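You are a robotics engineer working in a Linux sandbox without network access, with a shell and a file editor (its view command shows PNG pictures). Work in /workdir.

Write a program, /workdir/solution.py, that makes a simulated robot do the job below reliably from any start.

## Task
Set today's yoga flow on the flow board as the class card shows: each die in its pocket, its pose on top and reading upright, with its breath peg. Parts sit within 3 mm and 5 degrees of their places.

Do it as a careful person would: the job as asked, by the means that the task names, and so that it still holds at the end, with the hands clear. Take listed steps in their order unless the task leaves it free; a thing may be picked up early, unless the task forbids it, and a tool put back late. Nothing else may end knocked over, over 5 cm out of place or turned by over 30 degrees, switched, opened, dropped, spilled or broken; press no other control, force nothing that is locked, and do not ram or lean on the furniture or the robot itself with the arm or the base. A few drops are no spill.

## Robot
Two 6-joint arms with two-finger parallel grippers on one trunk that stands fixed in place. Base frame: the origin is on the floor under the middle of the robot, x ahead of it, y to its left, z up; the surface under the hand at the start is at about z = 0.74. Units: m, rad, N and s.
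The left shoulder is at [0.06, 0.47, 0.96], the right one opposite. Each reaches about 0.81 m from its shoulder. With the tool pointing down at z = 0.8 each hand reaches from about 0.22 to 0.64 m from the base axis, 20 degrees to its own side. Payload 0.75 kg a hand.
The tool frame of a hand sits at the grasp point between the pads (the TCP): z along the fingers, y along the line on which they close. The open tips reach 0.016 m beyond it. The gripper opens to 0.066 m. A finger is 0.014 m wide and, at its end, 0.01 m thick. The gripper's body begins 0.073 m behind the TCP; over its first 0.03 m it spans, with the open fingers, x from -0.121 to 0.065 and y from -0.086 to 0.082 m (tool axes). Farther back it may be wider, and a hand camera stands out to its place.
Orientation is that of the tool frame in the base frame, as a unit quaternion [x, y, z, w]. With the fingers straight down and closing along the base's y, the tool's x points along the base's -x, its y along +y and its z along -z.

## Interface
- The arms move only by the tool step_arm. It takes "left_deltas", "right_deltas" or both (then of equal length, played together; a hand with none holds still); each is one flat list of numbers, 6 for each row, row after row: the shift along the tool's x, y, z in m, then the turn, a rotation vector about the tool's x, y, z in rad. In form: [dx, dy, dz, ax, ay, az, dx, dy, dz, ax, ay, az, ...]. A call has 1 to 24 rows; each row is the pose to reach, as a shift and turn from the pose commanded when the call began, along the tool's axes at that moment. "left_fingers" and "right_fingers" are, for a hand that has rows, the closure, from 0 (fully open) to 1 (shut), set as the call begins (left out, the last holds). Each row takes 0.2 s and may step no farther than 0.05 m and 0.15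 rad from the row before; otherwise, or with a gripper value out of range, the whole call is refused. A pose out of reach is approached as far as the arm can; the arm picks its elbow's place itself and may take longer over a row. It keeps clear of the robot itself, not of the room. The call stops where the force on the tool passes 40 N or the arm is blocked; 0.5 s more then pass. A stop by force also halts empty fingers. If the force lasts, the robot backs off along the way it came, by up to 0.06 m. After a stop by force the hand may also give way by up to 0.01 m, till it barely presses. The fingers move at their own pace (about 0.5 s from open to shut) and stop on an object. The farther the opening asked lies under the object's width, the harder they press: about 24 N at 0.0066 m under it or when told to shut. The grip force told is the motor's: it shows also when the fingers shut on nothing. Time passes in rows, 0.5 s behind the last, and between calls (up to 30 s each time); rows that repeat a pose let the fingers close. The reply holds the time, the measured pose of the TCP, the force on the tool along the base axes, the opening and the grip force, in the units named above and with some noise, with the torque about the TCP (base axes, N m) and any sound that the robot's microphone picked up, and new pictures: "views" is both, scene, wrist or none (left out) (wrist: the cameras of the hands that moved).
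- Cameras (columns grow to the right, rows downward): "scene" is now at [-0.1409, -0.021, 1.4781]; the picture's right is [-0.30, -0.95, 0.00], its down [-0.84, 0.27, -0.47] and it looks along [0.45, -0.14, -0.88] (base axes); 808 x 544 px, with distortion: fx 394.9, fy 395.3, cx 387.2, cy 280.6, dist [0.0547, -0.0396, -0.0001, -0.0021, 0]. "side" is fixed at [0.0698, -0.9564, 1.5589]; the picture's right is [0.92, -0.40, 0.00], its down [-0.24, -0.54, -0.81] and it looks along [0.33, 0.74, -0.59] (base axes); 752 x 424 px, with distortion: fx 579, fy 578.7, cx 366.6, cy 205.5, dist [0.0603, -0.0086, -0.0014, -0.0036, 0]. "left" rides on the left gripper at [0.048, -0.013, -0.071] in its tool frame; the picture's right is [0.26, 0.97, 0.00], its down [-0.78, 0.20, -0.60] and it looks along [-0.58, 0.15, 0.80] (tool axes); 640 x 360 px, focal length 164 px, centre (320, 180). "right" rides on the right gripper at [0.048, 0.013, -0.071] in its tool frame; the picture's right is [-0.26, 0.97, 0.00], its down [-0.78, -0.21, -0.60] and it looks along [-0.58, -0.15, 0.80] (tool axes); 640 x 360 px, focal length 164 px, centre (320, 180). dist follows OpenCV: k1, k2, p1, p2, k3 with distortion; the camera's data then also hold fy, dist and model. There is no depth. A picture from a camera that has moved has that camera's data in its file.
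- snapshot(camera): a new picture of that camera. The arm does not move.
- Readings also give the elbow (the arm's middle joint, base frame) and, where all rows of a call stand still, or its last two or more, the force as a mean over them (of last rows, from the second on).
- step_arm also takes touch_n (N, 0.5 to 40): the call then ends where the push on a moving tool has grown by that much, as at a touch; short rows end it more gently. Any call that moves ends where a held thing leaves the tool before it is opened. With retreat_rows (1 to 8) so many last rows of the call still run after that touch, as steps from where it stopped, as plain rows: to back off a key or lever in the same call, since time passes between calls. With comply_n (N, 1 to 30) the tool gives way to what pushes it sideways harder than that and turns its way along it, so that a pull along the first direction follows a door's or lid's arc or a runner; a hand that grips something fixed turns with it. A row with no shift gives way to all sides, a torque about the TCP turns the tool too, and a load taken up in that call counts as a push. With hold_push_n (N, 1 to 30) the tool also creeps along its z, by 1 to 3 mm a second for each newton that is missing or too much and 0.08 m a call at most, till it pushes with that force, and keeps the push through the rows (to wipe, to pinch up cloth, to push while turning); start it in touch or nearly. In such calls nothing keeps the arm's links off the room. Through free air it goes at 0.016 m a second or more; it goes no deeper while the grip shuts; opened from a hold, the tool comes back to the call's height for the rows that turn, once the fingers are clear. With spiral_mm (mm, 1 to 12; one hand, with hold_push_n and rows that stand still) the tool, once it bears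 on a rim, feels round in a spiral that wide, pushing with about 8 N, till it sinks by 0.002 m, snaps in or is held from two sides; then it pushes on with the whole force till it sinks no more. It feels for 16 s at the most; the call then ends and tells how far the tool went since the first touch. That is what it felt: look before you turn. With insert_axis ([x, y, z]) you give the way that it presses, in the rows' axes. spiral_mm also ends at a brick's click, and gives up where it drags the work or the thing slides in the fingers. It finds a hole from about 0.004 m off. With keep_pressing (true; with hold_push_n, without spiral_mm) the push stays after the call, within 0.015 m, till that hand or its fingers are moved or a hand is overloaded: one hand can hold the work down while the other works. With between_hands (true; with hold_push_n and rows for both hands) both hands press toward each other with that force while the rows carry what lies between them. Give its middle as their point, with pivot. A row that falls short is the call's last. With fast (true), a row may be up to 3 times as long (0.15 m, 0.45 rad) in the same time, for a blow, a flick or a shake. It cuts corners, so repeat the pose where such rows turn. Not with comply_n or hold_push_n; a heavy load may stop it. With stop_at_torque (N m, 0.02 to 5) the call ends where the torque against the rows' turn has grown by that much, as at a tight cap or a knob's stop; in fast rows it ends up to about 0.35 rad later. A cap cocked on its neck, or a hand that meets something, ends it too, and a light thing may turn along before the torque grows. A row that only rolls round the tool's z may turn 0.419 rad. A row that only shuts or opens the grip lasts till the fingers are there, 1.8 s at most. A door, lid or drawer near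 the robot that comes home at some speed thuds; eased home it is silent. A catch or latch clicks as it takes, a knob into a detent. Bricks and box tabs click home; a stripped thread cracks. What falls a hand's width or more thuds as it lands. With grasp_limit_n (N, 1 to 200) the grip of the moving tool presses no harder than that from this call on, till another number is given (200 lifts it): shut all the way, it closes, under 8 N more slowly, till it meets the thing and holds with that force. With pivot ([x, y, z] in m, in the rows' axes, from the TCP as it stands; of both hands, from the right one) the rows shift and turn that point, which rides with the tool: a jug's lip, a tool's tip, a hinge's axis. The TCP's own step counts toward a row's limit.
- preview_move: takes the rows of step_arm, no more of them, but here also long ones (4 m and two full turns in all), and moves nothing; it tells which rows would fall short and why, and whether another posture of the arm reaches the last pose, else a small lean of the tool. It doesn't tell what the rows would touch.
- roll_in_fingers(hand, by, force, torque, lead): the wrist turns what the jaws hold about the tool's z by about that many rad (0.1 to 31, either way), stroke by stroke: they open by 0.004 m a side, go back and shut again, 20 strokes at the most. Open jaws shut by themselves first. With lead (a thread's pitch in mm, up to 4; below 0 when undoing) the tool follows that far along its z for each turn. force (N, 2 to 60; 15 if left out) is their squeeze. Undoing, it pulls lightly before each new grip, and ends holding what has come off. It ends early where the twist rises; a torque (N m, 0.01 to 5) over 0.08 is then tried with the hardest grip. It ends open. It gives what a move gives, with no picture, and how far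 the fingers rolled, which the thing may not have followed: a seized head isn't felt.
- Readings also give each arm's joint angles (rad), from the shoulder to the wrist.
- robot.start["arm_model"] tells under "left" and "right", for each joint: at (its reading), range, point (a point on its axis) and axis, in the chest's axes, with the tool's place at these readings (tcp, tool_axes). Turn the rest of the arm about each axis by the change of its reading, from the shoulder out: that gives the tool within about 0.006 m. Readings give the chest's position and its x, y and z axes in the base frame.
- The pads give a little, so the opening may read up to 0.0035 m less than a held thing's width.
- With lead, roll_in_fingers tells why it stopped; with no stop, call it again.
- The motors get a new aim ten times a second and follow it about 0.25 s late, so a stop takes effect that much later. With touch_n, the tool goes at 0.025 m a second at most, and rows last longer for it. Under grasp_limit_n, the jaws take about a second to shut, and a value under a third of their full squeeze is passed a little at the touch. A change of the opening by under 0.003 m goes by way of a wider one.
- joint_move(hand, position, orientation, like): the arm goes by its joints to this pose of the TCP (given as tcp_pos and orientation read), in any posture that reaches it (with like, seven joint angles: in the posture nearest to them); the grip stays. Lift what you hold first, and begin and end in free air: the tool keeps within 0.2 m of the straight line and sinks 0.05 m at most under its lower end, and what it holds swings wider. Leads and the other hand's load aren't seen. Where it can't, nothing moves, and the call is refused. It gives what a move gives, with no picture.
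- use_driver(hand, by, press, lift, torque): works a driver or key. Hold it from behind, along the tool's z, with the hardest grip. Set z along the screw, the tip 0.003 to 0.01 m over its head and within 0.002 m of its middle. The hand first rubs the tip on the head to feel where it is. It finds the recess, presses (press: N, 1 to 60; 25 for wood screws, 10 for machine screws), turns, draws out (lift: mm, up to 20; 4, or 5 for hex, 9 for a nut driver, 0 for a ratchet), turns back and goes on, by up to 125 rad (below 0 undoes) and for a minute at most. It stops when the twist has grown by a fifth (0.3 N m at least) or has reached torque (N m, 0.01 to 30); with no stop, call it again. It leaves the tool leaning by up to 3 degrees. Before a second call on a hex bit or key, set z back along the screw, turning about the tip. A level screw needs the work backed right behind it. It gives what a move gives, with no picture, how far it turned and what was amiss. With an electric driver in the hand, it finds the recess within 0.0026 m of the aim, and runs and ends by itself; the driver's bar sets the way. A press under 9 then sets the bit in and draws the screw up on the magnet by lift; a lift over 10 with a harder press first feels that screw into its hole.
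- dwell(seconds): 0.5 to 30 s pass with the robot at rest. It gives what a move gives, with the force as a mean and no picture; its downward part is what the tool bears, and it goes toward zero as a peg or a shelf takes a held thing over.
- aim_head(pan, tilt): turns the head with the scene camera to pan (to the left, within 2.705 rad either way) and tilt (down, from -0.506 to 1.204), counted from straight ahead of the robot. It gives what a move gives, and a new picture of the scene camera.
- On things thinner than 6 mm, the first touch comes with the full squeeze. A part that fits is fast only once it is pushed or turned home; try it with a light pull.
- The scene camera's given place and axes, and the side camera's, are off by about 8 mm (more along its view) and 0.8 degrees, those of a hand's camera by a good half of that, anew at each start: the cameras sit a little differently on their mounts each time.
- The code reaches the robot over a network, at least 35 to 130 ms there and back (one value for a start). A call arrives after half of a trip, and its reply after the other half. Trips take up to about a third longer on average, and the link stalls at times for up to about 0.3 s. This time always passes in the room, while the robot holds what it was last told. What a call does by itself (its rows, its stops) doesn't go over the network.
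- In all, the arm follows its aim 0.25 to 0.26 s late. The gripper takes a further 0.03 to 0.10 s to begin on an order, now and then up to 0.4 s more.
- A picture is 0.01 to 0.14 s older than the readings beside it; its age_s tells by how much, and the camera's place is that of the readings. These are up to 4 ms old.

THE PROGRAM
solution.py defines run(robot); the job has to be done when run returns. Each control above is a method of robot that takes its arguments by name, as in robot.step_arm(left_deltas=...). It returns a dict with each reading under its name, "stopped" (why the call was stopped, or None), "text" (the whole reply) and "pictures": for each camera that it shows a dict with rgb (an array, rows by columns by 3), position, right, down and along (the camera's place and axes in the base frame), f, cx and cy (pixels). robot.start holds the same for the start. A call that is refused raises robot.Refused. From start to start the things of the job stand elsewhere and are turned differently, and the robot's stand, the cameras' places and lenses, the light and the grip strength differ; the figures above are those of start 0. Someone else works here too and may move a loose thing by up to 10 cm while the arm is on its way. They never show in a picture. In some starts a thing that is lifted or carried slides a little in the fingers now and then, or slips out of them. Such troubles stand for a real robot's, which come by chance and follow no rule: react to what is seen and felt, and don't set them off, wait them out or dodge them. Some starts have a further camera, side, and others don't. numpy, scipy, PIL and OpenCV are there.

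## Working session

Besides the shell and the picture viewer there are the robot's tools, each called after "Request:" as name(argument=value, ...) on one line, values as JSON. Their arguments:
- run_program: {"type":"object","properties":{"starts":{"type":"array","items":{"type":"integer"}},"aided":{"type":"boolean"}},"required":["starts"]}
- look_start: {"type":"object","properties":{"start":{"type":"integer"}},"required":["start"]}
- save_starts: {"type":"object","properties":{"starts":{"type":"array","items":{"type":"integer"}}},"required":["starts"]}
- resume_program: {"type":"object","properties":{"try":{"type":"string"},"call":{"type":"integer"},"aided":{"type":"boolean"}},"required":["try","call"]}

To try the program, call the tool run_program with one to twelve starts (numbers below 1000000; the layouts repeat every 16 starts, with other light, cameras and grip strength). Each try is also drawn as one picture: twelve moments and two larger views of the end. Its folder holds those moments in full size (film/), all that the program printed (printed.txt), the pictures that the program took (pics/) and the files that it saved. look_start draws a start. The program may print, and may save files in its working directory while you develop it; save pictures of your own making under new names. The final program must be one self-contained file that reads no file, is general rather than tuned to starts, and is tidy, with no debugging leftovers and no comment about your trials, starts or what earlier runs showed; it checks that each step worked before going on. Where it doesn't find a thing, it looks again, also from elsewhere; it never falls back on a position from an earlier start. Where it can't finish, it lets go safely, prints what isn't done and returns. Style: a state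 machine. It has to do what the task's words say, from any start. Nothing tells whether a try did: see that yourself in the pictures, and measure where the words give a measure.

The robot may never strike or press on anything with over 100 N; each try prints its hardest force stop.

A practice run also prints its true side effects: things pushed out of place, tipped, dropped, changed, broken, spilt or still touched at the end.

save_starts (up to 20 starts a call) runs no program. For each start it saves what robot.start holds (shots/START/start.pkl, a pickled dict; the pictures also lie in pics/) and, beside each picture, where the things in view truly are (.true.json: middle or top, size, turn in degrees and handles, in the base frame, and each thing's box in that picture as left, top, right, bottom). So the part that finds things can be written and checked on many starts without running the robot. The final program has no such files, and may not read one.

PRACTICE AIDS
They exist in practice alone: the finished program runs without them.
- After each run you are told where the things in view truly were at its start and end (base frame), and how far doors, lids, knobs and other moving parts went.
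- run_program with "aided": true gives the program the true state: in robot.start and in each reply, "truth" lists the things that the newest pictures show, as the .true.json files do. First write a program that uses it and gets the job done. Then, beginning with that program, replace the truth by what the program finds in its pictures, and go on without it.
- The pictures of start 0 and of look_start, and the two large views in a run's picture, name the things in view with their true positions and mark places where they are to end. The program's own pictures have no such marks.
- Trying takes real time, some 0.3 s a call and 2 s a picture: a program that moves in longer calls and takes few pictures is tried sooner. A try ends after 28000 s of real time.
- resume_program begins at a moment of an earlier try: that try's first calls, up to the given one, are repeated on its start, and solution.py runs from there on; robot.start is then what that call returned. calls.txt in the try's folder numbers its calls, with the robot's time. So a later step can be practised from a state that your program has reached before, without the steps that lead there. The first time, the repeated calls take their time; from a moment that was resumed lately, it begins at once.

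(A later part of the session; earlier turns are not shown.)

```bash
cd /workdir && cat src/arm.py src/plan.py
```

```text
# ---------------------------------------------------------------- one arm

def motor_lead(hand, q):
    """How far each motor's aim must lead its joint: the sag under the arm's weight, and the play from friction."""
    s = SIDE[hand]
    A = rz(s * q[0])
    F = A @ ry(q[1] + q[2])
    G = F @ rz(s * q[3])
    R = G @ ry(q[4])
    axes = np.array([s * UP, A[:, 1], A[:, 1], s * F[:, 2], G[:, 1], s * R[:, 2]])
    levers = axes @ np.cross([(A @ ry(q[1] + BEND))[:, 2], F[:, 2], R[:, 2]], UP).T
    sag = (levers * SAG).sum(1)
    return sag, PLAY + PLAY_BY_LOAD * np.abs(sag)


def between(A, B, t):
    return pose(A[:3, :3] @ rot(t * rotvec(A[:3, :3].T @ B[:3, :3])), (1 - t) * A[:3, 3] + t * B[:3, 3])


def gap(A, B):
    """Distance and angle between two poses."""
    return np.linalg.norm(A[:3, 3] - B[:3, 3]), np.linalg.norm(rotvec(A[:3, :3].T @ B[:3, :3]))


def close(A, B, distance, angle):
    return bool(np.less(gap(A, B), (distance, angle)).all())


def moved(T, shift):
    return pose(p=shift) @ T


class Setback(Exception):
    """A step did not work out as planned."""


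class Arm:
    """An arm's readings and command, with a learnt model of where its tool and camera truly are."""

    def __init__(self, robot, hand):
        self.robot, self.hand = robot, hand
        self.offsets, self.doubt = np.zeros(15), np.diag(OFFSET_SPREAD ** 2)
        self.lessons = 0
        self.note(robot.start)
        view = View(robot.start["pictures"][hand], None)
        self.mount = fit_mount(view, hand, FULL_OPENING)[0]
        view.T = self.T @ self.mount
        view.block_fingers(self.mount, FULL_OPENING)
        self.gain = table_gain(view)
        self.aim = self.q + motor_lead(hand, self.q)[0]

    def note(self, reply):
        h = self.hand
        q = ik(h, pose(Rotation.from_quat(reply[h + "_orientation"]).as_matrix(), reply[h + "_tcp_pos"]))
        self.q = np.delete(reply[h + "_joint angles"], 2) if q is None else q
        self.width, self.stopped = reply[h + "_width"], reply.get("stopped")
        self.holding = self.width > 0.006 and reply[h + "_gripper_force"] > 5
        self.reply = reply

    def placed(self, q, offsets=None):
        x = self.offsets if offsets is None else offsets
        return moved(fk(self.hand, q + x[:6]) @ twist(x[9:]), x[6:9])

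    def joints(self, T):
        x = self.offsets
        q = ik(self.hand, moved(T, -x[6:9]) @ inv(twist(x[9:])))
        return None if q is None else q - x[:6]

    @property
    def T(self):
        return self.placed(self.q)

    def swing(self, T):
        """A long move through free air, by the joints."""
        q = self.joints(T)
        sag, play = motor_lead(self.hand, q)
        aim = q + sag + play * np.sign(q - self.q)
        goal = fk(self.hand, aim)
        self.note(self.robot.joint_move(hand=self.hand, position=goal[:3, 3].tolist(), like=np.insert(aim, 2, 0).tolist(),
                                        orientation=Rotation.from_matrix(goal[:3, :3]).as_quat().tolist()))
        self.aim = aim

    def send(self, aims, opening=None, **options):
        """Plays these motor aims as rows."""
        for first in range(0, len(aims), 24):
            part, origin = aims[first:first + 24], inv(fk(self.hand, self.aim))
            order = {self.hand + "_deltas": np.concatenate([untwist(origin @ fk(self.hand, a)) for a in part]).tolist()}
            if opening is not None:
                order[self.hand + "_fingers"] = float(np.clip(1 - opening / FULL_OPENING, 0, 1))
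            self.note(self.robot.step_arm(views="none", **order, **options))
            self.aim = part[-1]
            if self.stopped:
                raise Setback(f"the {self.hand} arm stopped: {self.stopped}")

    def follow(self, path, **options):
        """Moves through these joint angles, each motor leading its joint by its sag and play."""
        last, aims = self.q, []
        lead = self.aim - self.q - motor_lead(self.hand, self.q)[0]
        for q in path:
            sag, play = motor_lead(self.hand, q)
            moving = np.abs(q - last) > 0.0007
            lead = np.where(moving, play * np.sign(q - last), np.clip(lead, -play, play))
            last = np.where(moving, q, last)
            aims.append(last + sag + lead)
        self.send(aims, **options)

    def glide(self, *goals, step=0.025, **options):
        """Moves the tool along straight lines."""
        path = []
        for start, goal in zip((self.T,) + goals, goals):
            distance, angle = gap(start, goal)
            count = int(max(distance / step, angle / (3.6 * step))) + 1
            path += [self.joints(between(start, goal, (k + 1) / count)) for k in range(count)]
        if any(q is None for q in path):
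            raise Setback("a place is out of reach")
        self.follow(path, **options)

    def fingers(self, opening, rows=4, **options):
        self.send([self.aim] * rows, opening, **options)

    def look(self):
        picture = self.robot.snapshot(camera=self.hand)["pictures"][self.hand]
        view = View(picture, self.T @ self.mount, self.gain)
        view.block_fingers(self.mount, self.width)
        return view

    def camera_spread(self, pivot):
        """Slopes of a seen pose by the offsets, and the covariance that is to be expected of it."""
        centre = pose(p=pivot)
        here = self.T @ self.mount @ centre
        J = np.array([untwist(inv(self.placed(self.q, self.offsets + 1e-5 * e) @ self.mount @ centre) @ here)
                      for e in np.eye(15)]).T / 1e-5
        return J, J @ self.doubt @ J.T + np.diag(SCATTER ** 2)

    def learn(self, thing, fit, pivot):
        """Kalman update of the offsets from a picture of a thing whose pose is known."""
        centre = pose(p=pivot)
        before = self.offsets
        for _ in range(2):
            miss = untwist(inv(centre) @ fit.T @ inv(thing) @ self.T @ self.mount @ centre)
            J, spread = self.camera_spread(pivot)
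            gain = self.doubt @ J.T @ np.linalg.inv(spread + 4 * np.linalg.inv(fit.information))
            self.offsets = before + gain @ (miss + J @ (self.offsets - before))
        self.lessons += 1
        self.doubt = self.doubt - gain @ J @ self.doubt + np.diag((0.01 * OFFSET_SPREAD) ** 2)


# ---------------------------------------------------------------- room for the hand

def box_points(low, high, spacing):
    """Points on the faces of a box."""
    points = grid(*[np.linspace(a, b, int(np.ceil((b - a) / spacing)) + 1) for a, b in zip(low, high)])
    return points[(np.isclose(points, low) | np.isclose(points, high)).any(1)]


def filled(corners, spacing):
    """Points that fill the convex body with these corners."""
    t = np.linspace(0, 1, 16)[:, None, None, None]
    points = np.r_[corners, (t * corners + (1 - t) * corners[:, None]).reshape(-1, 3)]
    return points[np.unique(np.round(points / spacing), axis=0, return_index=True)[1]]


@functools.lru_cache(None)
def gripper_points(hand, opening):
    """Points on the gripper, in the tool frame."""
    y = SIDE[hand] * 0.013
    boxes = HAND_BOXES + [((0.036, y - 0.015, -0.092), (0.066, y + 0.015, -0.064))]
    return np.concatenate([box_points(np.subtract(low, 0.004), np.add(high, 0.004), 0.013) for low, high in boxes] + [
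        filled(finger_points(piece, opening, side), spacing) for side in (-1, 1)
        for piece, spacing in zip(FINGER_PIECES, (0.005, 0.012, 0.012))])


class Terrain:
    """Height maps of what stands round about, grown by each of the margins. Loose parts also grow upward."""
    CELL, ORIGIN, SHAPE = 0.002, np.array([-0.1, -0.95]), (550, 950)

    def __init__(self, fixed, loose):
        self.maps = []
        for margin in RISK_BY_MARGIN:
            heights = np.full(self.SHAPE, TABLE, np.float32)
            bodies = [(corners[:, 2].max(), corners) for corners in fixed]
            bodies += [(corners[:, 2].max() + margin, corners) for corners in loose]
            for top, corners in sorted(bodies, key=lambda body: body[0]):
                outline = ((corners[:, None, :2] + margin * RING[::2, :2] - self.ORIGIN) / self.CELL).reshape(-1, 2)
                cv2.fillConvexPoly(heights, cv2.convexHull(np.round(outline[:, ::-1] * 4).astype(np.int32)), float(top), shift=2)
            self.maps.append(heights)

    def headroom(self, points):
        """Least height of the points over each map."""
        i, j = np.clip(((points[:, :2] - self.ORIGIN) / self.CELL + 0.5).astype(int), 0, np.subtract(self.SHAPE, 1)).T
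        return [(points[:, 2] - heights[i, j]).min() for heights in self.maps]

    def risk(self, points):
        return next((risk for risk, room in zip(RISK_BY_MARGIN.values(), self.headroom(points)) if room > -0.001), np.inf)


def strain(hand, q):
    """How awkward a posture is; without limit where the joints end or the hand's camera block would meet the forearm."""
    if q is None or (q > Q_HIGH).any() or (q < Q_LOW).any():
        return np.inf
    if q[4] > 1.3:
        forearm = (rz(-SIDE[hand] * q[5]) @ ry(-q[4]))[:, 2]
        if np.linalg.norm(np.cross(CAMERA_BLOCK + HAND * UP, forearm), axis=1)[CAMERA_BLOCK @ forearm < 0].min(initial=1) < 0.048:
            return np.inf
    near_ends = 0.6 * (max(q[1] - 1.1, 0) / 0.095) ** 2 + 0.4 * (max(0.8 - q[2], 0) / 0.42) ** 2 + 0.6 * max(0.6 - q[4], 0)
    return 0.05 * q[3] ** 2 + 0.01 * q[5] ** 2 + near_ends


def pose_cost(arm, G, opening, terrain):
    """The cost of bringing the tool straight down to G."""
    cost = strain(arm.hand, arm.joints(G))
    if cost < np.inf:
        cost = max(cost, strain(arm.hand, arm.joints(moved(G, HOVER * UP))))
    return cost + terrain.risk(apply(G, gripper_points(arm.hand, opening))) if cost < np.inf else cost


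def joint_path(hand, stops):
    """Joint angles in even steps through the stops, each step short enough for one row."""
    path = [stops[0]]
    for a, b in zip(stops, stops[1:]):
        poses = [fk(hand, q) for q in np.linspace(a, b, 9)]
        distance, angle = 8 * np.max([gap(A, B) for A, B in zip(poses, poses[1:])], 0)
        path.extend(np.linspace(a, b, int(np.ceil(max(distance / 0.028, angle / 0.105))) + 1)[1:])
    return path


def raised(arm, T, height):
    """Joint angles for the tool lifted to at least that height, and drawn toward the shoulder if it must be."""
    T = moved(T, max(0.0, height - T[2, 3]) * UP)
    inward = unit((SHOULDER[arm.hand] - T[:3, 3]) * [1, 1, 0])
    postures = (arm.joints(moved(T, k * 0.015 * inward)) for k in range(12))
    return next((q for q in postures if q is not None and q[2] > 0.33), None)


def route(arm, G, terrain, points):
    """The lowest way to G along which these points of the tool stay well above everything, or None."""
    def headroom(q):
        return terrain.headroom(apply(arm.placed(q), points))[0]

    goal = arm.joints(G)
    wanted = min(0.02, headroom(arm.q) - 0.003, headroom(goal) - 0.003)
    for height in (0.0, 0.84, 0.87, 0.9, 0.94, 1.0, 1.06):
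        stops = [arm.q, raised(arm, arm.T, height), raised(arm, G, height), goal]
        if all(q is not None for q in stops):
            path = joint_path(arm.hand, stops)
            if all(headroom(q) >= wanted and headroom((q + before) / 2) >= wanted and q[4] > 0.1
                   for before, q in zip(path, path[1:])):
                return path[1:]
    return None


# ---------------------------------------------------------------- series of grasps

class Kind:
    """What all dice or all pegs share.

    A hold has the attitude of the part as seen from the hand's heading, its place in the tool, its width, the angle by
    which it may settle when let go, and the costs of gripping and of leaving it so."""

    def __init__(self, name, sight, corners, sink, holds, spins, tilt_costs):
        self.name, self.sight, self.corners, self.sink, self.spins = name, sight, corners, sink, spins
        self.foot, self.radius = -corners[:, 2].min(), corners[:, 0].max()
        self.holds, self.grips, self.widths, self.slacks, self.grip_costs, self.rest_costs = map(np.array, zip(*holds))
        self.round = len(spins) > 1
        self.tilts, self.tilt_costs = np.radians(list(tilt_costs)), np.array(list(tilt_costs.values()))
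        marks = UP if self.round else np.eye(3)
        attitudes = np.round([rz(yaw) @ hold @ marks for yaw in YAWS for hold in self.holds], 2).reshape(len(YAWS) * len(holds), -1)
        self.rests = np.unique(attitudes + 0.0, axis=0, return_inverse=True)[1].reshape(len(YAWS), -1)
        self.swings = [(h, t) + landing for h, hold in enumerate(self.holds) for t, tilt in enumerate(self.tilts)
                       for landing in self.landings(ry(tilt - np.pi) @ hold)]

    def opening(self, h):
        return min(self.widths[h] + 0.012, FULL_OPENING)

    def landings(self, R):
        """Holds and tilts in which a part with attitude R in the tool can be let go, and by what angle it then settles."""
        for t, tilt in enumerate(self.tilts):
            agreement = (self.holds * (ry(np.pi - tilt) @ R)).sum(1)
            cosines = agreement[:, 2] if self.round else (agreement.sum(1) - 1) / 2
            h = int(cosines.argmax())
            angle = np.arccos(min(cosines[h], 1))
            if angle < self.slacks[h]:
                yield h, t, angle

    def grasps(self, W):
        """Holds, tilts and tool poses with which a part at pose W can be gripped."""
        frames = [(h, W[:3, :3] @ spin @ hold.T) for spin in self.spins for h, hold in enumerate(self.holds)]
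        upmost = max(frame[2, 2] for _, frame in frames)
        return [(h, t, pose(frame @ ry(np.pi - tilt), W[:3, 3]) @ pose(p=-self.grips[h]))
                for h, frame in frames if frame[2, 2] > upmost - 0.01 for t, tilt in enumerate(self.tilts)]

    def squared(self, R, h):
        """The attitude of hold h that is nearest to R."""
        return rot(np.cross(R[:, 2], self.holds[h, :, 2])) @ R if self.round else self.holds[h]

    def gripped(self, H, h):
        """The pose in the tool that the closing fingers give a part: between them, and a peg square to them."""
        axis = unit(H[:3, 2] * ((0, 1, 0) if self.grips[h, 1] else (1, 0, 1))) if self.round else H[:3, 2]
        return pose(rot(np.cross(H[:3, 2], axis)) @ H[:3, :3], (H[0, 3], self.grips[h, 1], H[2, 3]))

    def resting(self, R, place):
        """The pose with attitude R in which the part touches the table at this place."""
        return pose(R, (place[0], place[1], TABLE - (self.corners @ R[2]).min()))


YAWS = np.arange(24) * np.pi / 12
DIE = Kind("die", sight_die, DIE_CORNERS, POCKET_DEPTH,
           [(turn, GRIP, 0.04, 0.55, 0.0, 0.0) for turn in TURNS]
           + [(rz(np.pi / 4) @ turn, GRIP, 0.055, 0.2, 1.5, 0.0) for turn in TURNS],
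           [np.eye(3)], {-30: 0.1, -15: 0.05, 0: 0.02, 15: 0.0, 30: 0.0, 45: 0.05, 55: 0.15})
PEG = Kind("peg", sight_peg, np.r_[HEAD_CORNERS, STEM_CORNERS], -STEM_END - HEAD_HALF,
           [(ry(k * np.pi / 2), GRIP, 0.018, 0.4 if k % 2 else 0.12, 0.0, cost) for k, cost in enumerate((1.0, 0.0, 0.5, 0.0))]
           + [(rz(yaw) @ rx(s * np.pi / 2), GRIP - (aside, s * 0.0055, 0), 0.031, 0.4, 0.8 + abs(yaw) + 100 * abs(aside), 0.0)
              for s, yaw, aside in grid((-1, 1), (0, -YAWS[1], YAWS[1]), (0, -0.003, 0.003))]
           + [(ry(s * np.pi / 2), GRIP + (0, 0, out), 0.017, 0.4, 450 * out, 0.0) for s in (-1, 1) for out in (0.007, 0.0085)],
           [rz(yaw) for yaw in YAWS], {-40: 0.4, -35: 0.35, -30: 0.3, 0: 0.2, 15: 0.05, 30: 0.0, 40: 0.1, 50: 0.3, 55: 0.4, 60: 0.5})


def settling_cost(angle):
    return 2.0 * angle ** 2


class Planner:
    """The cheapest series of grasps that brings a part to its goal, by way of free spots on the table where need be."""

    def __init__(self, arms, terrain, kind, goal, spots, shunned):
        self.arms, self.terrain, self.kind, self.goal, self.spots, self.shunned = arms, terrain, kind, goal, spots, shunned
        finish = np.full((len(arms), len(kind.holds), len(kind.tilts)), np.inf)
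        for h, t, G in kind.grasps(goal):
            finish[:, h, t] = np.minimum(finish[:, h, t], [self.cost(arm, G, h) + kind.tilt_costs[t] for arm in arms])
        self.direct = self.by_swinging(finish, 0.01)
        self.held, self.parked = self.direct, None

    def cost(self, arm, G, h):
        cost = pose_cost(arm, G, self.kind.opening(h), self.terrain)
        for hand, failed in self.shunned if cost < np.inf else []:
            distance, angle = gap(G, failed)
            cost += 0.7 * (hand == arm.hand and distance < 0.02 and angle < 0.4)
        return cost

    def by_swinging(self, ends, slack):
        """The cost to go of each hold and tilt, given that of letting go in each."""
        held = np.full_like(ends, np.inf)
        for h, t, h2, t2, angle in self.kind.swings:
            if angle < slack:
                held[:, h, t] = np.minimum(held[:, h, t], ends[:, h2, t2] + settling_cost(angle))
        return held

    def add_spots(self):
        """Lets the plan set the part down and take it anew. The axes are arm, spot, yaw, hold and tilt."""
        kind = self.kind
        if self.parked is not None or not len(self.spots):
            return
        heights, levels = np.unique(np.round(-(kind.holds[:, 2] @ kind.corners.T).min(1), 2), return_inverse=True)
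        reach = np.array([[[[[self.cost(arm, tool((*spot[:2], TABLE + height), yaw, tilt) @ pose(p=-GRIP), 0) for tilt in kind.tilts]
                             for height in heights] for yaw in YAWS] for spot in self.spots] for arm in self.arms])
        reach = reach[:, :, :, levels] + kind.tilt_costs
        for _ in range(3):
            taken = (reach + (self.held + kind.grip_costs[:, None])[:, None, None]).min((0, 4))
            best = np.stack([taken[:, kind.rests == k].min(1) for k in range(kind.rests.max() + 1)], 1)
            self.parked = reach + (best[:, kind.rests] + REGRASP_COST + kind.rest_costs)[None, ..., None]
            self.held = np.minimum(self.direct, self.by_swinging(self.parked.min((1, 2)), np.inf))

    def pick(self, W, near=None, relieved=None):
        """The cost of the whole plan, and the arm, the tool pose and the hold of its first grasp.

        A grasp `near` to hand is preferred, and an arm that the other has just `relieved` is avoided."""
        def first(arm, G, h, t):
            handy = near is not None and arm is near[0] and gap(G, near[1])[1] < 0.2
            return self.cost(arm, G, h) + self.kind.grip_costs[h] + self.kind.tilt_costs[t] - 0.3 * handy + 4 * (arm is relieved)

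        def cheapest():
            options = [(self.held[a, h, t] + first(arm, G, h, t), arm, G, h)
                       for h, t, G in self.kind.grasps(W) for a, arm in enumerate(self.arms) if self.held[a, h, t] < np.inf]
            return min(options, key=lambda option: option[0], default=(np.inf, None, None, None))

        if cheapest()[0] > REGRASP_COST + 0.3:
            self.add_spots()
        return cheapest()

    def put(self, arm, H, h):
        """Where to bring the part that the arm holds at H: its pose there (None if nowhere), and whether that is its goal."""
        kind = self.kind
        options = [(self.cost(arm, moved(W @ inv(H), 0.003 * UP), h), W, True) for W in (self.goal @ pose(spin) for spin in kind.spins)]
        if min(cost for cost, _, _ in options) > REGRASP_COST + 0.3:
            self.add_spots()
        for h2, t, angle in kind.landings(H[:3, :3]) if self.parked is not None else []:
            R = ry(np.pi - kind.tilts[t]) @ H[:3, :3]
            R = kind.squared(R, h2) if angle < 0.12 else R
            costs = np.minimum(self.parked[self.arms.index(arm), :, :, h2, t], 50) + settling_cost(angle)
            for index in np.argsort(costs, None)[:40 if costs.min() < 50 else None]:
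                s, k = np.unravel_index(index, costs.shape)
                W = kind.resting(rz(YAWS[k]) @ R, self.spots[s])
                options.append((costs[s, k] + 0.5 * self.cost(arm, W @ inv(H), h), W, False))
        cost, W, final = min(options, key=lambda option: option[0])
        return W if cost < np.inf else None, final


def filling_order(arms, terrain, board, places):
    """Tables by the set of filled places (a bit each) and the next place: what filling it costs, and what it costs the rest."""
    count = len(places)
    sets = np.arange(2 ** count)
    members = (sets[:, None] >> np.arange(count)) & 1
    ways = []
    for place in places:
        kind = place.kind
        costs = [(pose_cost(arm, G, kind.opening(h), terrain) + kind.tilt_costs[t] + kind.grip_costs[h], arm, G, h)
                 for h, t, G in kind.grasps(board @ place.P) for arm in arms]
        ways.append([(cost, apply(G, gripper_points(arm.hand, kind.opening(h)))) for cost, arm, G, h in costs if cost < np.inf])
    risks = [np.zeros((len(options), count)) for options in ways]
    for j, other in enumerate(places):
        obstacle = Terrain([], [apply(board @ other.P, other.kind.corners)])
        for i, options in enumerate(ways):
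            risks[i][:, j] = [min(obstacle.risk(points), 10) for _, points in options]
    step = np.zeros((len(sets), count))
    for i, options in enumerate(ways):
        step[:, i] = np.min([cost + (members * row).max(1) for (cost, _), row in zip(options, risks[i])] + [np.full(len(sets), 10)], 0)
    is_die = np.array([place.kind is DIE for place in places])
    total = step + 0.25 * np.outer(~members[:, is_die].all(1), ~is_die) + np.where(members, np.inf, 0)
    to_go = np.zeros(len(sets))
    for filled_set in sets[-2::-1]:
        total[filled_set] += to_go[filled_set | 1 << np.arange(count)]
        to_go[filled_set] = total[filled_set].min()
    return step, total - to_go[:, None]
```

```bash
cd /workdir && sed -n 1,300p src/job.py
```

```text
# ---------------------------------------------------------------- the job

STIRRING = [(-0.003 - 0.006 * t, (0.0014 + 0.0008 * t) * rz(4 * np.pi * t)[:, 0] * (t < 1)) for t in np.linspace(0, 1, 18)]


class State(enum.Enum):
    READ, SURVEY, CALIBRATE, SEARCH, CHOOSE, INSPECT, APPROACH, GRASP = range(8)
    CARRY, SET_DOWN, INSERT, CHECK, RECOVER, FINISH, DONE = range(8, 15)


class Part:
    """A loose die or peg, its pose, and the distance from which that was seen (without limit once it is in doubt)."""

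    def __init__(self, kind, colour, W, distance=np.inf):
        self.kind, self.colour, self.W, self.distance = kind, colour, W, distance

    def __str__(self):
        return f"{self.colour} {self.kind.name}"

    @property
    def corners(self):
        return apply(self.W, self.kind.corners)


class Place:
    """A pocket or a hole, with the part that belongs there and that part's pose P on the board."""

    def __init__(self, kind, colour, P, name):
        self.kind, self.colour, self.P, self.name = kind, colour, P, name
        self.filled, self.tries = False, 0

    def seat(self, board, W):
        """The pose in this place that is nearest to W: a peg may keep its spin."""
        goal = board @ self.P
        if self.kind is PEG:
            spin = goal[:3, :3].T @ W[:3, :3]
            goal = goal @ pose(rz(np.arctan2(spin[1, 0] - spin[0, 1], spin[0, 0] + spin[1, 1])))
        return goal

    def shows_filled(self, view, board):
        T = inv(view.T) @ board @ self.P
        if self.kind is DIE:
            shifts = grid(*[np.linspace(-0.004, 0.004, 5)] * 2, [0])
            return max(ink_score(view, moved(T, shift), self.colour, view.blocked) for shift in shifts) > 0.35
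        return sample(view.colour(self.colour), view.pixels(apply(T, HEAD_CORNERS * 0.7))).max() > 0.5


def places_of(flow):
    pockets = [Place(DIE, colour, pose(FACES[face].T, pocket_point(slot) + (DIE_HALF - POCKET_DEPTH) * UP), f"pocket {slot + 1}")
               for slot, (colour, face, _) in enumerate(flow)]
    return pockets + [Place(PEG, breath, pose(p=hole_point(slot) + HEAD_HALF * UP), f"hole {slot + 1}")
                      for slot, (_, _, breath) in enumerate(flow)]


def card_strips(card):
    return [apply(card, grid((-CARD_WIDTH / 2, CARD_WIDTH / 2), (s, s + 0.02), (0, -0.1 * (s > 0))))
            for s in np.arange(0, CARD_LENGTH, 0.02)]


def within(frame, half):
    """A test of whether points lie over the rectangle of this size round the frame's origin."""
    return lambda points: (np.abs(apply(inv(frame), points)[..., :2]) < half).all(-1)


class Job:
    """Each state is a method that does its step, checks it, and returns the next state or raises a Setback."""

    def __init__(self, robot):
        self.robot = robot
        self.arms = [Arm(robot, hand) for hand in SIDE]
        self.lens, self.gain = np.eye(4), 1.0
        self.board = self.card = self.holder = self.order = None
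        self.places, self.loose, self.woodwork, self.spots, self.shunned = [], [], [], [], []
        self.arm = self.part = self.place = self.planner = self.G = self.H = self.hold = self.view = None
        self.searches = self.calibrations = 0

    def run(self):
        state, setbacks = State.READ, 0
        while state is not State.DONE:
            try:
                state = getattr(self, state.name.lower())()
            except (Setback, self.robot.Refused) as setback:
                print(f"{state.name}: {setback}")
                setbacks += 1
                state = State.RECOVER if setbacks < MAX_SETBACKS else State.FINISH if setbacks < MAX_SETBACKS + 3 else State.DONE
        undone = [place.name for place in self.places if not place.filled] if self.places else ["the whole flow"]
        print("Not done: " + ", ".join(undone) if undone else "The flow is set.")

    # ------------------------------------------------------------ what is known of the table

    def seated(self, kinds=(DIE, PEG)):
        return [Part(p.kind, p.colour, self.board @ p.P) for p in self.places if p.filled and p.kind in kinds]

    def terrain(self, without=None):
        fixed = [ROBOT_PLATE, apply(self.board, corners_of(BOARD_HALF))] + card_strips(self.card) + self.woodwork
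        return Terrain(fixed, [part.corners for part in self.loose + self.seated() if part is not without])

    def levels(self, kind):
        """The heights on which a part may rest, each with where that holds."""
        inside = within(self.board, BOARD_HALF[:2])
        area = within(pose(p=np.r_[WORK_AREA.mean(0), 0]), np.ptp(WORK_AREA, axis=0) / 2)
        levels = [(TABLE, lambda points: area(points) & ~inside(points)), (BOARD_TOP, within(self.board, BOARD_HALF[:2] + 0.005))]
        pockets = [within(self.board @ place.P, POCKET_HALF + 0.008 - kind.radius)
                   for place in self.places if place.kind is DIE and not place.filled]
        if pockets:
            levels.append((BOARD_TOP - POCKET_DEPTH, lambda points: np.any([pocket(points) for pocket in pockets], 0)))
        if self.holder is not None:
            levels.append((self.holder[2, 3], within(self.holder, HOLDER_HALF[:2])))
        return levels

    def parts_in(self, view, farthest):
        """The dice and pegs that show in the view and have not been seated."""
        found = []
        for colour in filter(self.wanted, DICE):
            score, W = find_die(view, colour, self.levels(DIE))
            if score < 0.35:
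                score, W = find_tilted_die(view, colour, within(self.board, BOARD_HALF[:2] + 0.04))
            found += [(DIE, colour, W)] * int(score >= 0.35)
        for colour in filter(self.wanted, BREATHS):
            found += [(PEG, colour, W) for _, W in find_pegs(view, colour, self.levels(PEG), farthest)
                      if all(gap(W, peg.W)[0] > 0.016 for peg in self.seated([PEG]))][:self.wanted(colour)]
        return [Part(kind, colour, W, gap(W, view.T)[0]) for kind, colour, W in found]

    def take_in(self, parts):
        """Adds those of the parts that are missing and do not lie where one is known already."""
        for part in parts:
            if part.colour in self.missing() and all(gap(part.W, other.W)[0] > 0.016 for other in self.loose):
                self.loose.append(part)

    def wanted(self, colour):
        return sum(place.colour == colour and not place.filled for place in self.places)

    def missing(self):
        return {place.colour for place in self.places
                if sum(part.colour == place.colour for part in self.loose) < self.wanted(place.colour)}

    def fit_board(self, view, starts, prior, pivot, expected):
        dice = [(place.colour, place.P) for place in self.places if place.filled and place.kind is DIE]
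        match = set_board_matches(view, dice, [part.corners for part in self.loose + self.seated([PEG])])
        return max((fit_pose(view, T, match, (9, 6, 4, 3, 2, 2), prior, pivot, expected) for T in starts), key=lambda fit: fit.count)

    def head_view(self, pan, tilt):
        picture = self.robot.aim_head(pan=pan, tilt=tilt)["pictures"]["scene"]
        if not self.places:
            self.gain = table_gain(View(picture, picture_pose(picture)))
        return View(picture, picture_pose(picture) @ self.lens, self.gain)

    # ------------------------------------------------------------ moves and looks that the states share

    def travel(self, arm, G, opening, held=None, H=None):
        points = gripper_points(arm.hand, opening)
        if held is not None:
            points = np.r_[points, apply(H, filled(held.kind.corners, 0.008))]
        path = route(arm, G, self.terrain(held), points)
        if path is None:
            raise Setback("no free way there")
        arm.follow(path, opening=None if held else opening)

    def park(self, arm):
        G = tool(PARK[arm.hand])
        if gap(arm.T, G)[0] > 0.03:
            if arm.T[2, 3] < 1.02:
                self.travel(arm, G, FULL_OPENING)
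            arm.swing(G)

    def look_at_part(self):
        """Takes a picture and blocks out what hides the part: the board, and other parts, whose share of it is given."""
        view = self.view = self.arm.look()
        corners = self.part.corners
        own, before = (np.zeros_like(view.blocked) for _ in range(2))
        view.draw(own, apply(inv(view.T), corners))
        for other in self.loose + self.seated():
            if gap(other.W, view.T)[0] < gap(self.part.W, view.T)[0] - 0.02:
                view.draw(before, apply(inv(view.T) @ other.W, 1.1 * other.kind.corners))
        view.blocked |= before & cv2.dilate(own, np.ones((15, 15), np.uint8))
        if self.part.kind is DIE and corners[:, 2].min() < BOARD_TOP - 0.004 and within(self.board, BOARD_HALF[:2])(self.part.W[:3, 3]):
            above = view.draw(np.zeros_like(own), apply(inv(view.T), np.maximum(corners, (-1, -1, BOARD_TOP))))
            view.blocked |= cv2.dilate(own & ~above, np.ones((3, 3), np.uint8)) & ~above
        return (own & before).sum() / (own.sum() + 1)

    def locate(self):
        """Finds the part at rest near where it is believed to be."""
        self.look_at_part()
        part, view = self.part, self.view
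        if part.kind is DIE:
            score, T = sight_die(view, inv(view.T) @ part.W, part.colour, belief(0.006, 0.1), [])
            found = [(score, view.T @ T)] if score > 0.6 else sorted(
                (find_die(view, part.colour, self.levels(DIE)), search_die(view, part.colour, part.W[:3, 3])), key=lambda die: -die[0])
        else:
            found = find_pegs(view, part.colour, self.levels(PEG), 0.3)
        others = [other for other in self.loose + self.seated() if other is not part and other.colour == part.colour]
        found = [W for score, W in found if score > 0.4 and gap(W, part.W)[0] < min([0.03] + [gap(W, other.W)[0] for other in others])]
        if not found:
            part.distance = np.inf
            raise Setback(f"the {part} is not where it was")
        part.W = levelled(found[0]) if gap(found[0], levelled(found[0]))[1] < 0.12 else found[0]
        part.distance = gap(part.W, view.T)[0]

    def sight_held(self, settled=False):
        """Looks at the part in the fingers. Once its pose there is settled, only a clear slide changes it."""
        arm, part = self.arm, self.part
        if abs(arm.width - part.kind.widths[self.hold]) > 0.007:
            raise Setback(f"the {part} is not in the fingers")
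        part.W = arm.T @ self.H
        if self.look_at_part() > 0.25:
            return
        slides = np.r_[grid((-0.006, 0, 0.006), [0], (-0.006, 0, 0.006), [0], (-0.3, 0, 0.3), [0]),
                       np.outer((-0.012, -0.018, -0.024), np.r_[arm.T[2, :3], 0, 0, 0])] @ np.kron(np.eye(2), arm.mount[:3, :3])
        prior = belief((0.004, 0.0015, 0.004), (0.04, 0.08, 0.04), arm.mount[:3, :3].T)
        score, T = part.kind.sight(self.view, inv(arm.mount) @ self.H, part.colour, prior, slides)
        if score > 0.3 and not (settled and close(arm.mount @ T, self.H, 0.0025, 0.08)):
            self.H = arm.mount @ T
        part.W = arm.T @ self.H
        if score <= 0.3 or np.linalg.norm(self.H[:3, 3] - part.kind.grips[self.hold]) > 0.012:
            raise Setback(f"the {part} does not sit in the fingers as it should")

    def sight_board(self, board, shift, turn):
        """The board's pose as the hand's last picture has it."""
        T = inv(self.view.T) @ board
        fit = self.fit_board(self.view, [T], belief(shift, turn), inv(self.arm.mount)[:3, 3], T)
        if fit.support < 0.25 or fit.count < 20:
            raise Setback("the board does not show where it was")
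        return self.view.T @ fit.T

    def let_go(self):
        """Opens the fingers a little and lifts them off the part."""
        arm, part = self.arm, self.part
        arm.fingers(part.kind.opening(self.hold))
        self.H = None
        arm.glide(moved(arm.T, HOVER * UP), step=0.012)

    # ------------------------------------------------------------ the states

    def read(self):
        """Finds the board, which also trues up the head's camera, and reads the class card."""
        for arm in self.arms:
            arm.swing(tool(PARK[arm.hand]))
        for aim in HEAD_AIMS * 2:
            view = self.head_view(*aim)
            fits = find_board(view, 0.012)
            if fits and fits[0].support > 0.7:
                self.board = levelled(view.T @ fits[0].T)
                self.board[:3, 3] = view.on_plane(view.project(self.board[:3, 3]), BOARD_TOP)
                truly = self.board @ inv(fits[0].T)
                self.lens, view.T = self.lens @ inv(view.T) @ truly, truly
                self.card, flow = read_card(view)
                if flow:
                    self.places = places_of(flow)
                    return State.SURVEY
        print("The board or the class card was not found.")
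        return State.FINISH

    def survey(self):
        """Takes stock of the table with the hands out of the way."""
        for arm in self.arms:
            self.park(arm)
        view = self.head_view(*HEAD_AIMS[0])
        self.track_board(view)
        for place in self.places:
            place.filled = bool(place.filled and place.shows_filled(view, self.board))
        known, self.loose = [part for part in self.loose if part.distance < 2 * NEAR], []
        for part in self.parts_in(view, 2.0):
            same = [old for old in known if old.colour == part.colour
                    and np.linalg.norm(view.project(old.W[:3, 3]) - view.project(part.W[:3, 3])) < 4]
            self.take_in(same[:1] or [part])
        self.take_in(known)
        bodies = [apply(self.board, corners_of(BOARD_HALF))] + [part.corners for part in self.loose + self.seated()]
        self.holder, others = find_woodwork(view, bodies)
        self.woodwork = [np.r_[points, points + 0.075 * UP] for points in others]
        if self.holder is not None:
            self.woodwork.append(apply(self.holder, corners_of(HOLDER_HALF)))
        self.spots = free_spots(view)
        return State.CALIBRATE if self.able_arms() != self.arms and self.calibrations < 2 else State.CHOOSE

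    def track_board(self, view):
        T = inv(view.T) @ self.board
        starts = [T]
        for _ in range(2):
            prior = resting_belief(view, (0.02, 0.02, 0.0005), (0.002, 0.002, 0.1))
            fit = max((self.fit_board(view, [start], prior, start[:3, 3], start) for start in starts), key=lambda fit: fit.count)
            if fit.support > 0.6:
                if not close(fit.T, T, 0.002, 0.007):
                    self.board, self.order = levelled(view.T @ fit.T), None
                return
            W = slab_guess(view, view.colour("wood"), BOARD_HALF)[1]
            starts = [inv(view.T) @ W @ pose(rz(np.pi * (W[:3, 0] @ self.board[:3, 0] < 0)))]

    def calibrate(self):
        """Learns each arm's offsets from its views of the board in several postures."""
        self.calibrations += 1
        for arm in self.arms:
            for G in self.board_outlooks(arm):
                if arm.lessons < 4:
                    self.take_over(arm)
                    self.travel(arm, G, FULL_OPENING)
                    view = arm.look()
                    T, pivot = inv(view.T) @ self.board, inv(arm.mount)[:3, 3]
                    starts = likely_poses(view, "wood", BOARD_CREASES, T, pivot, arm.camera_spread(pivot)[1], 6)
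```

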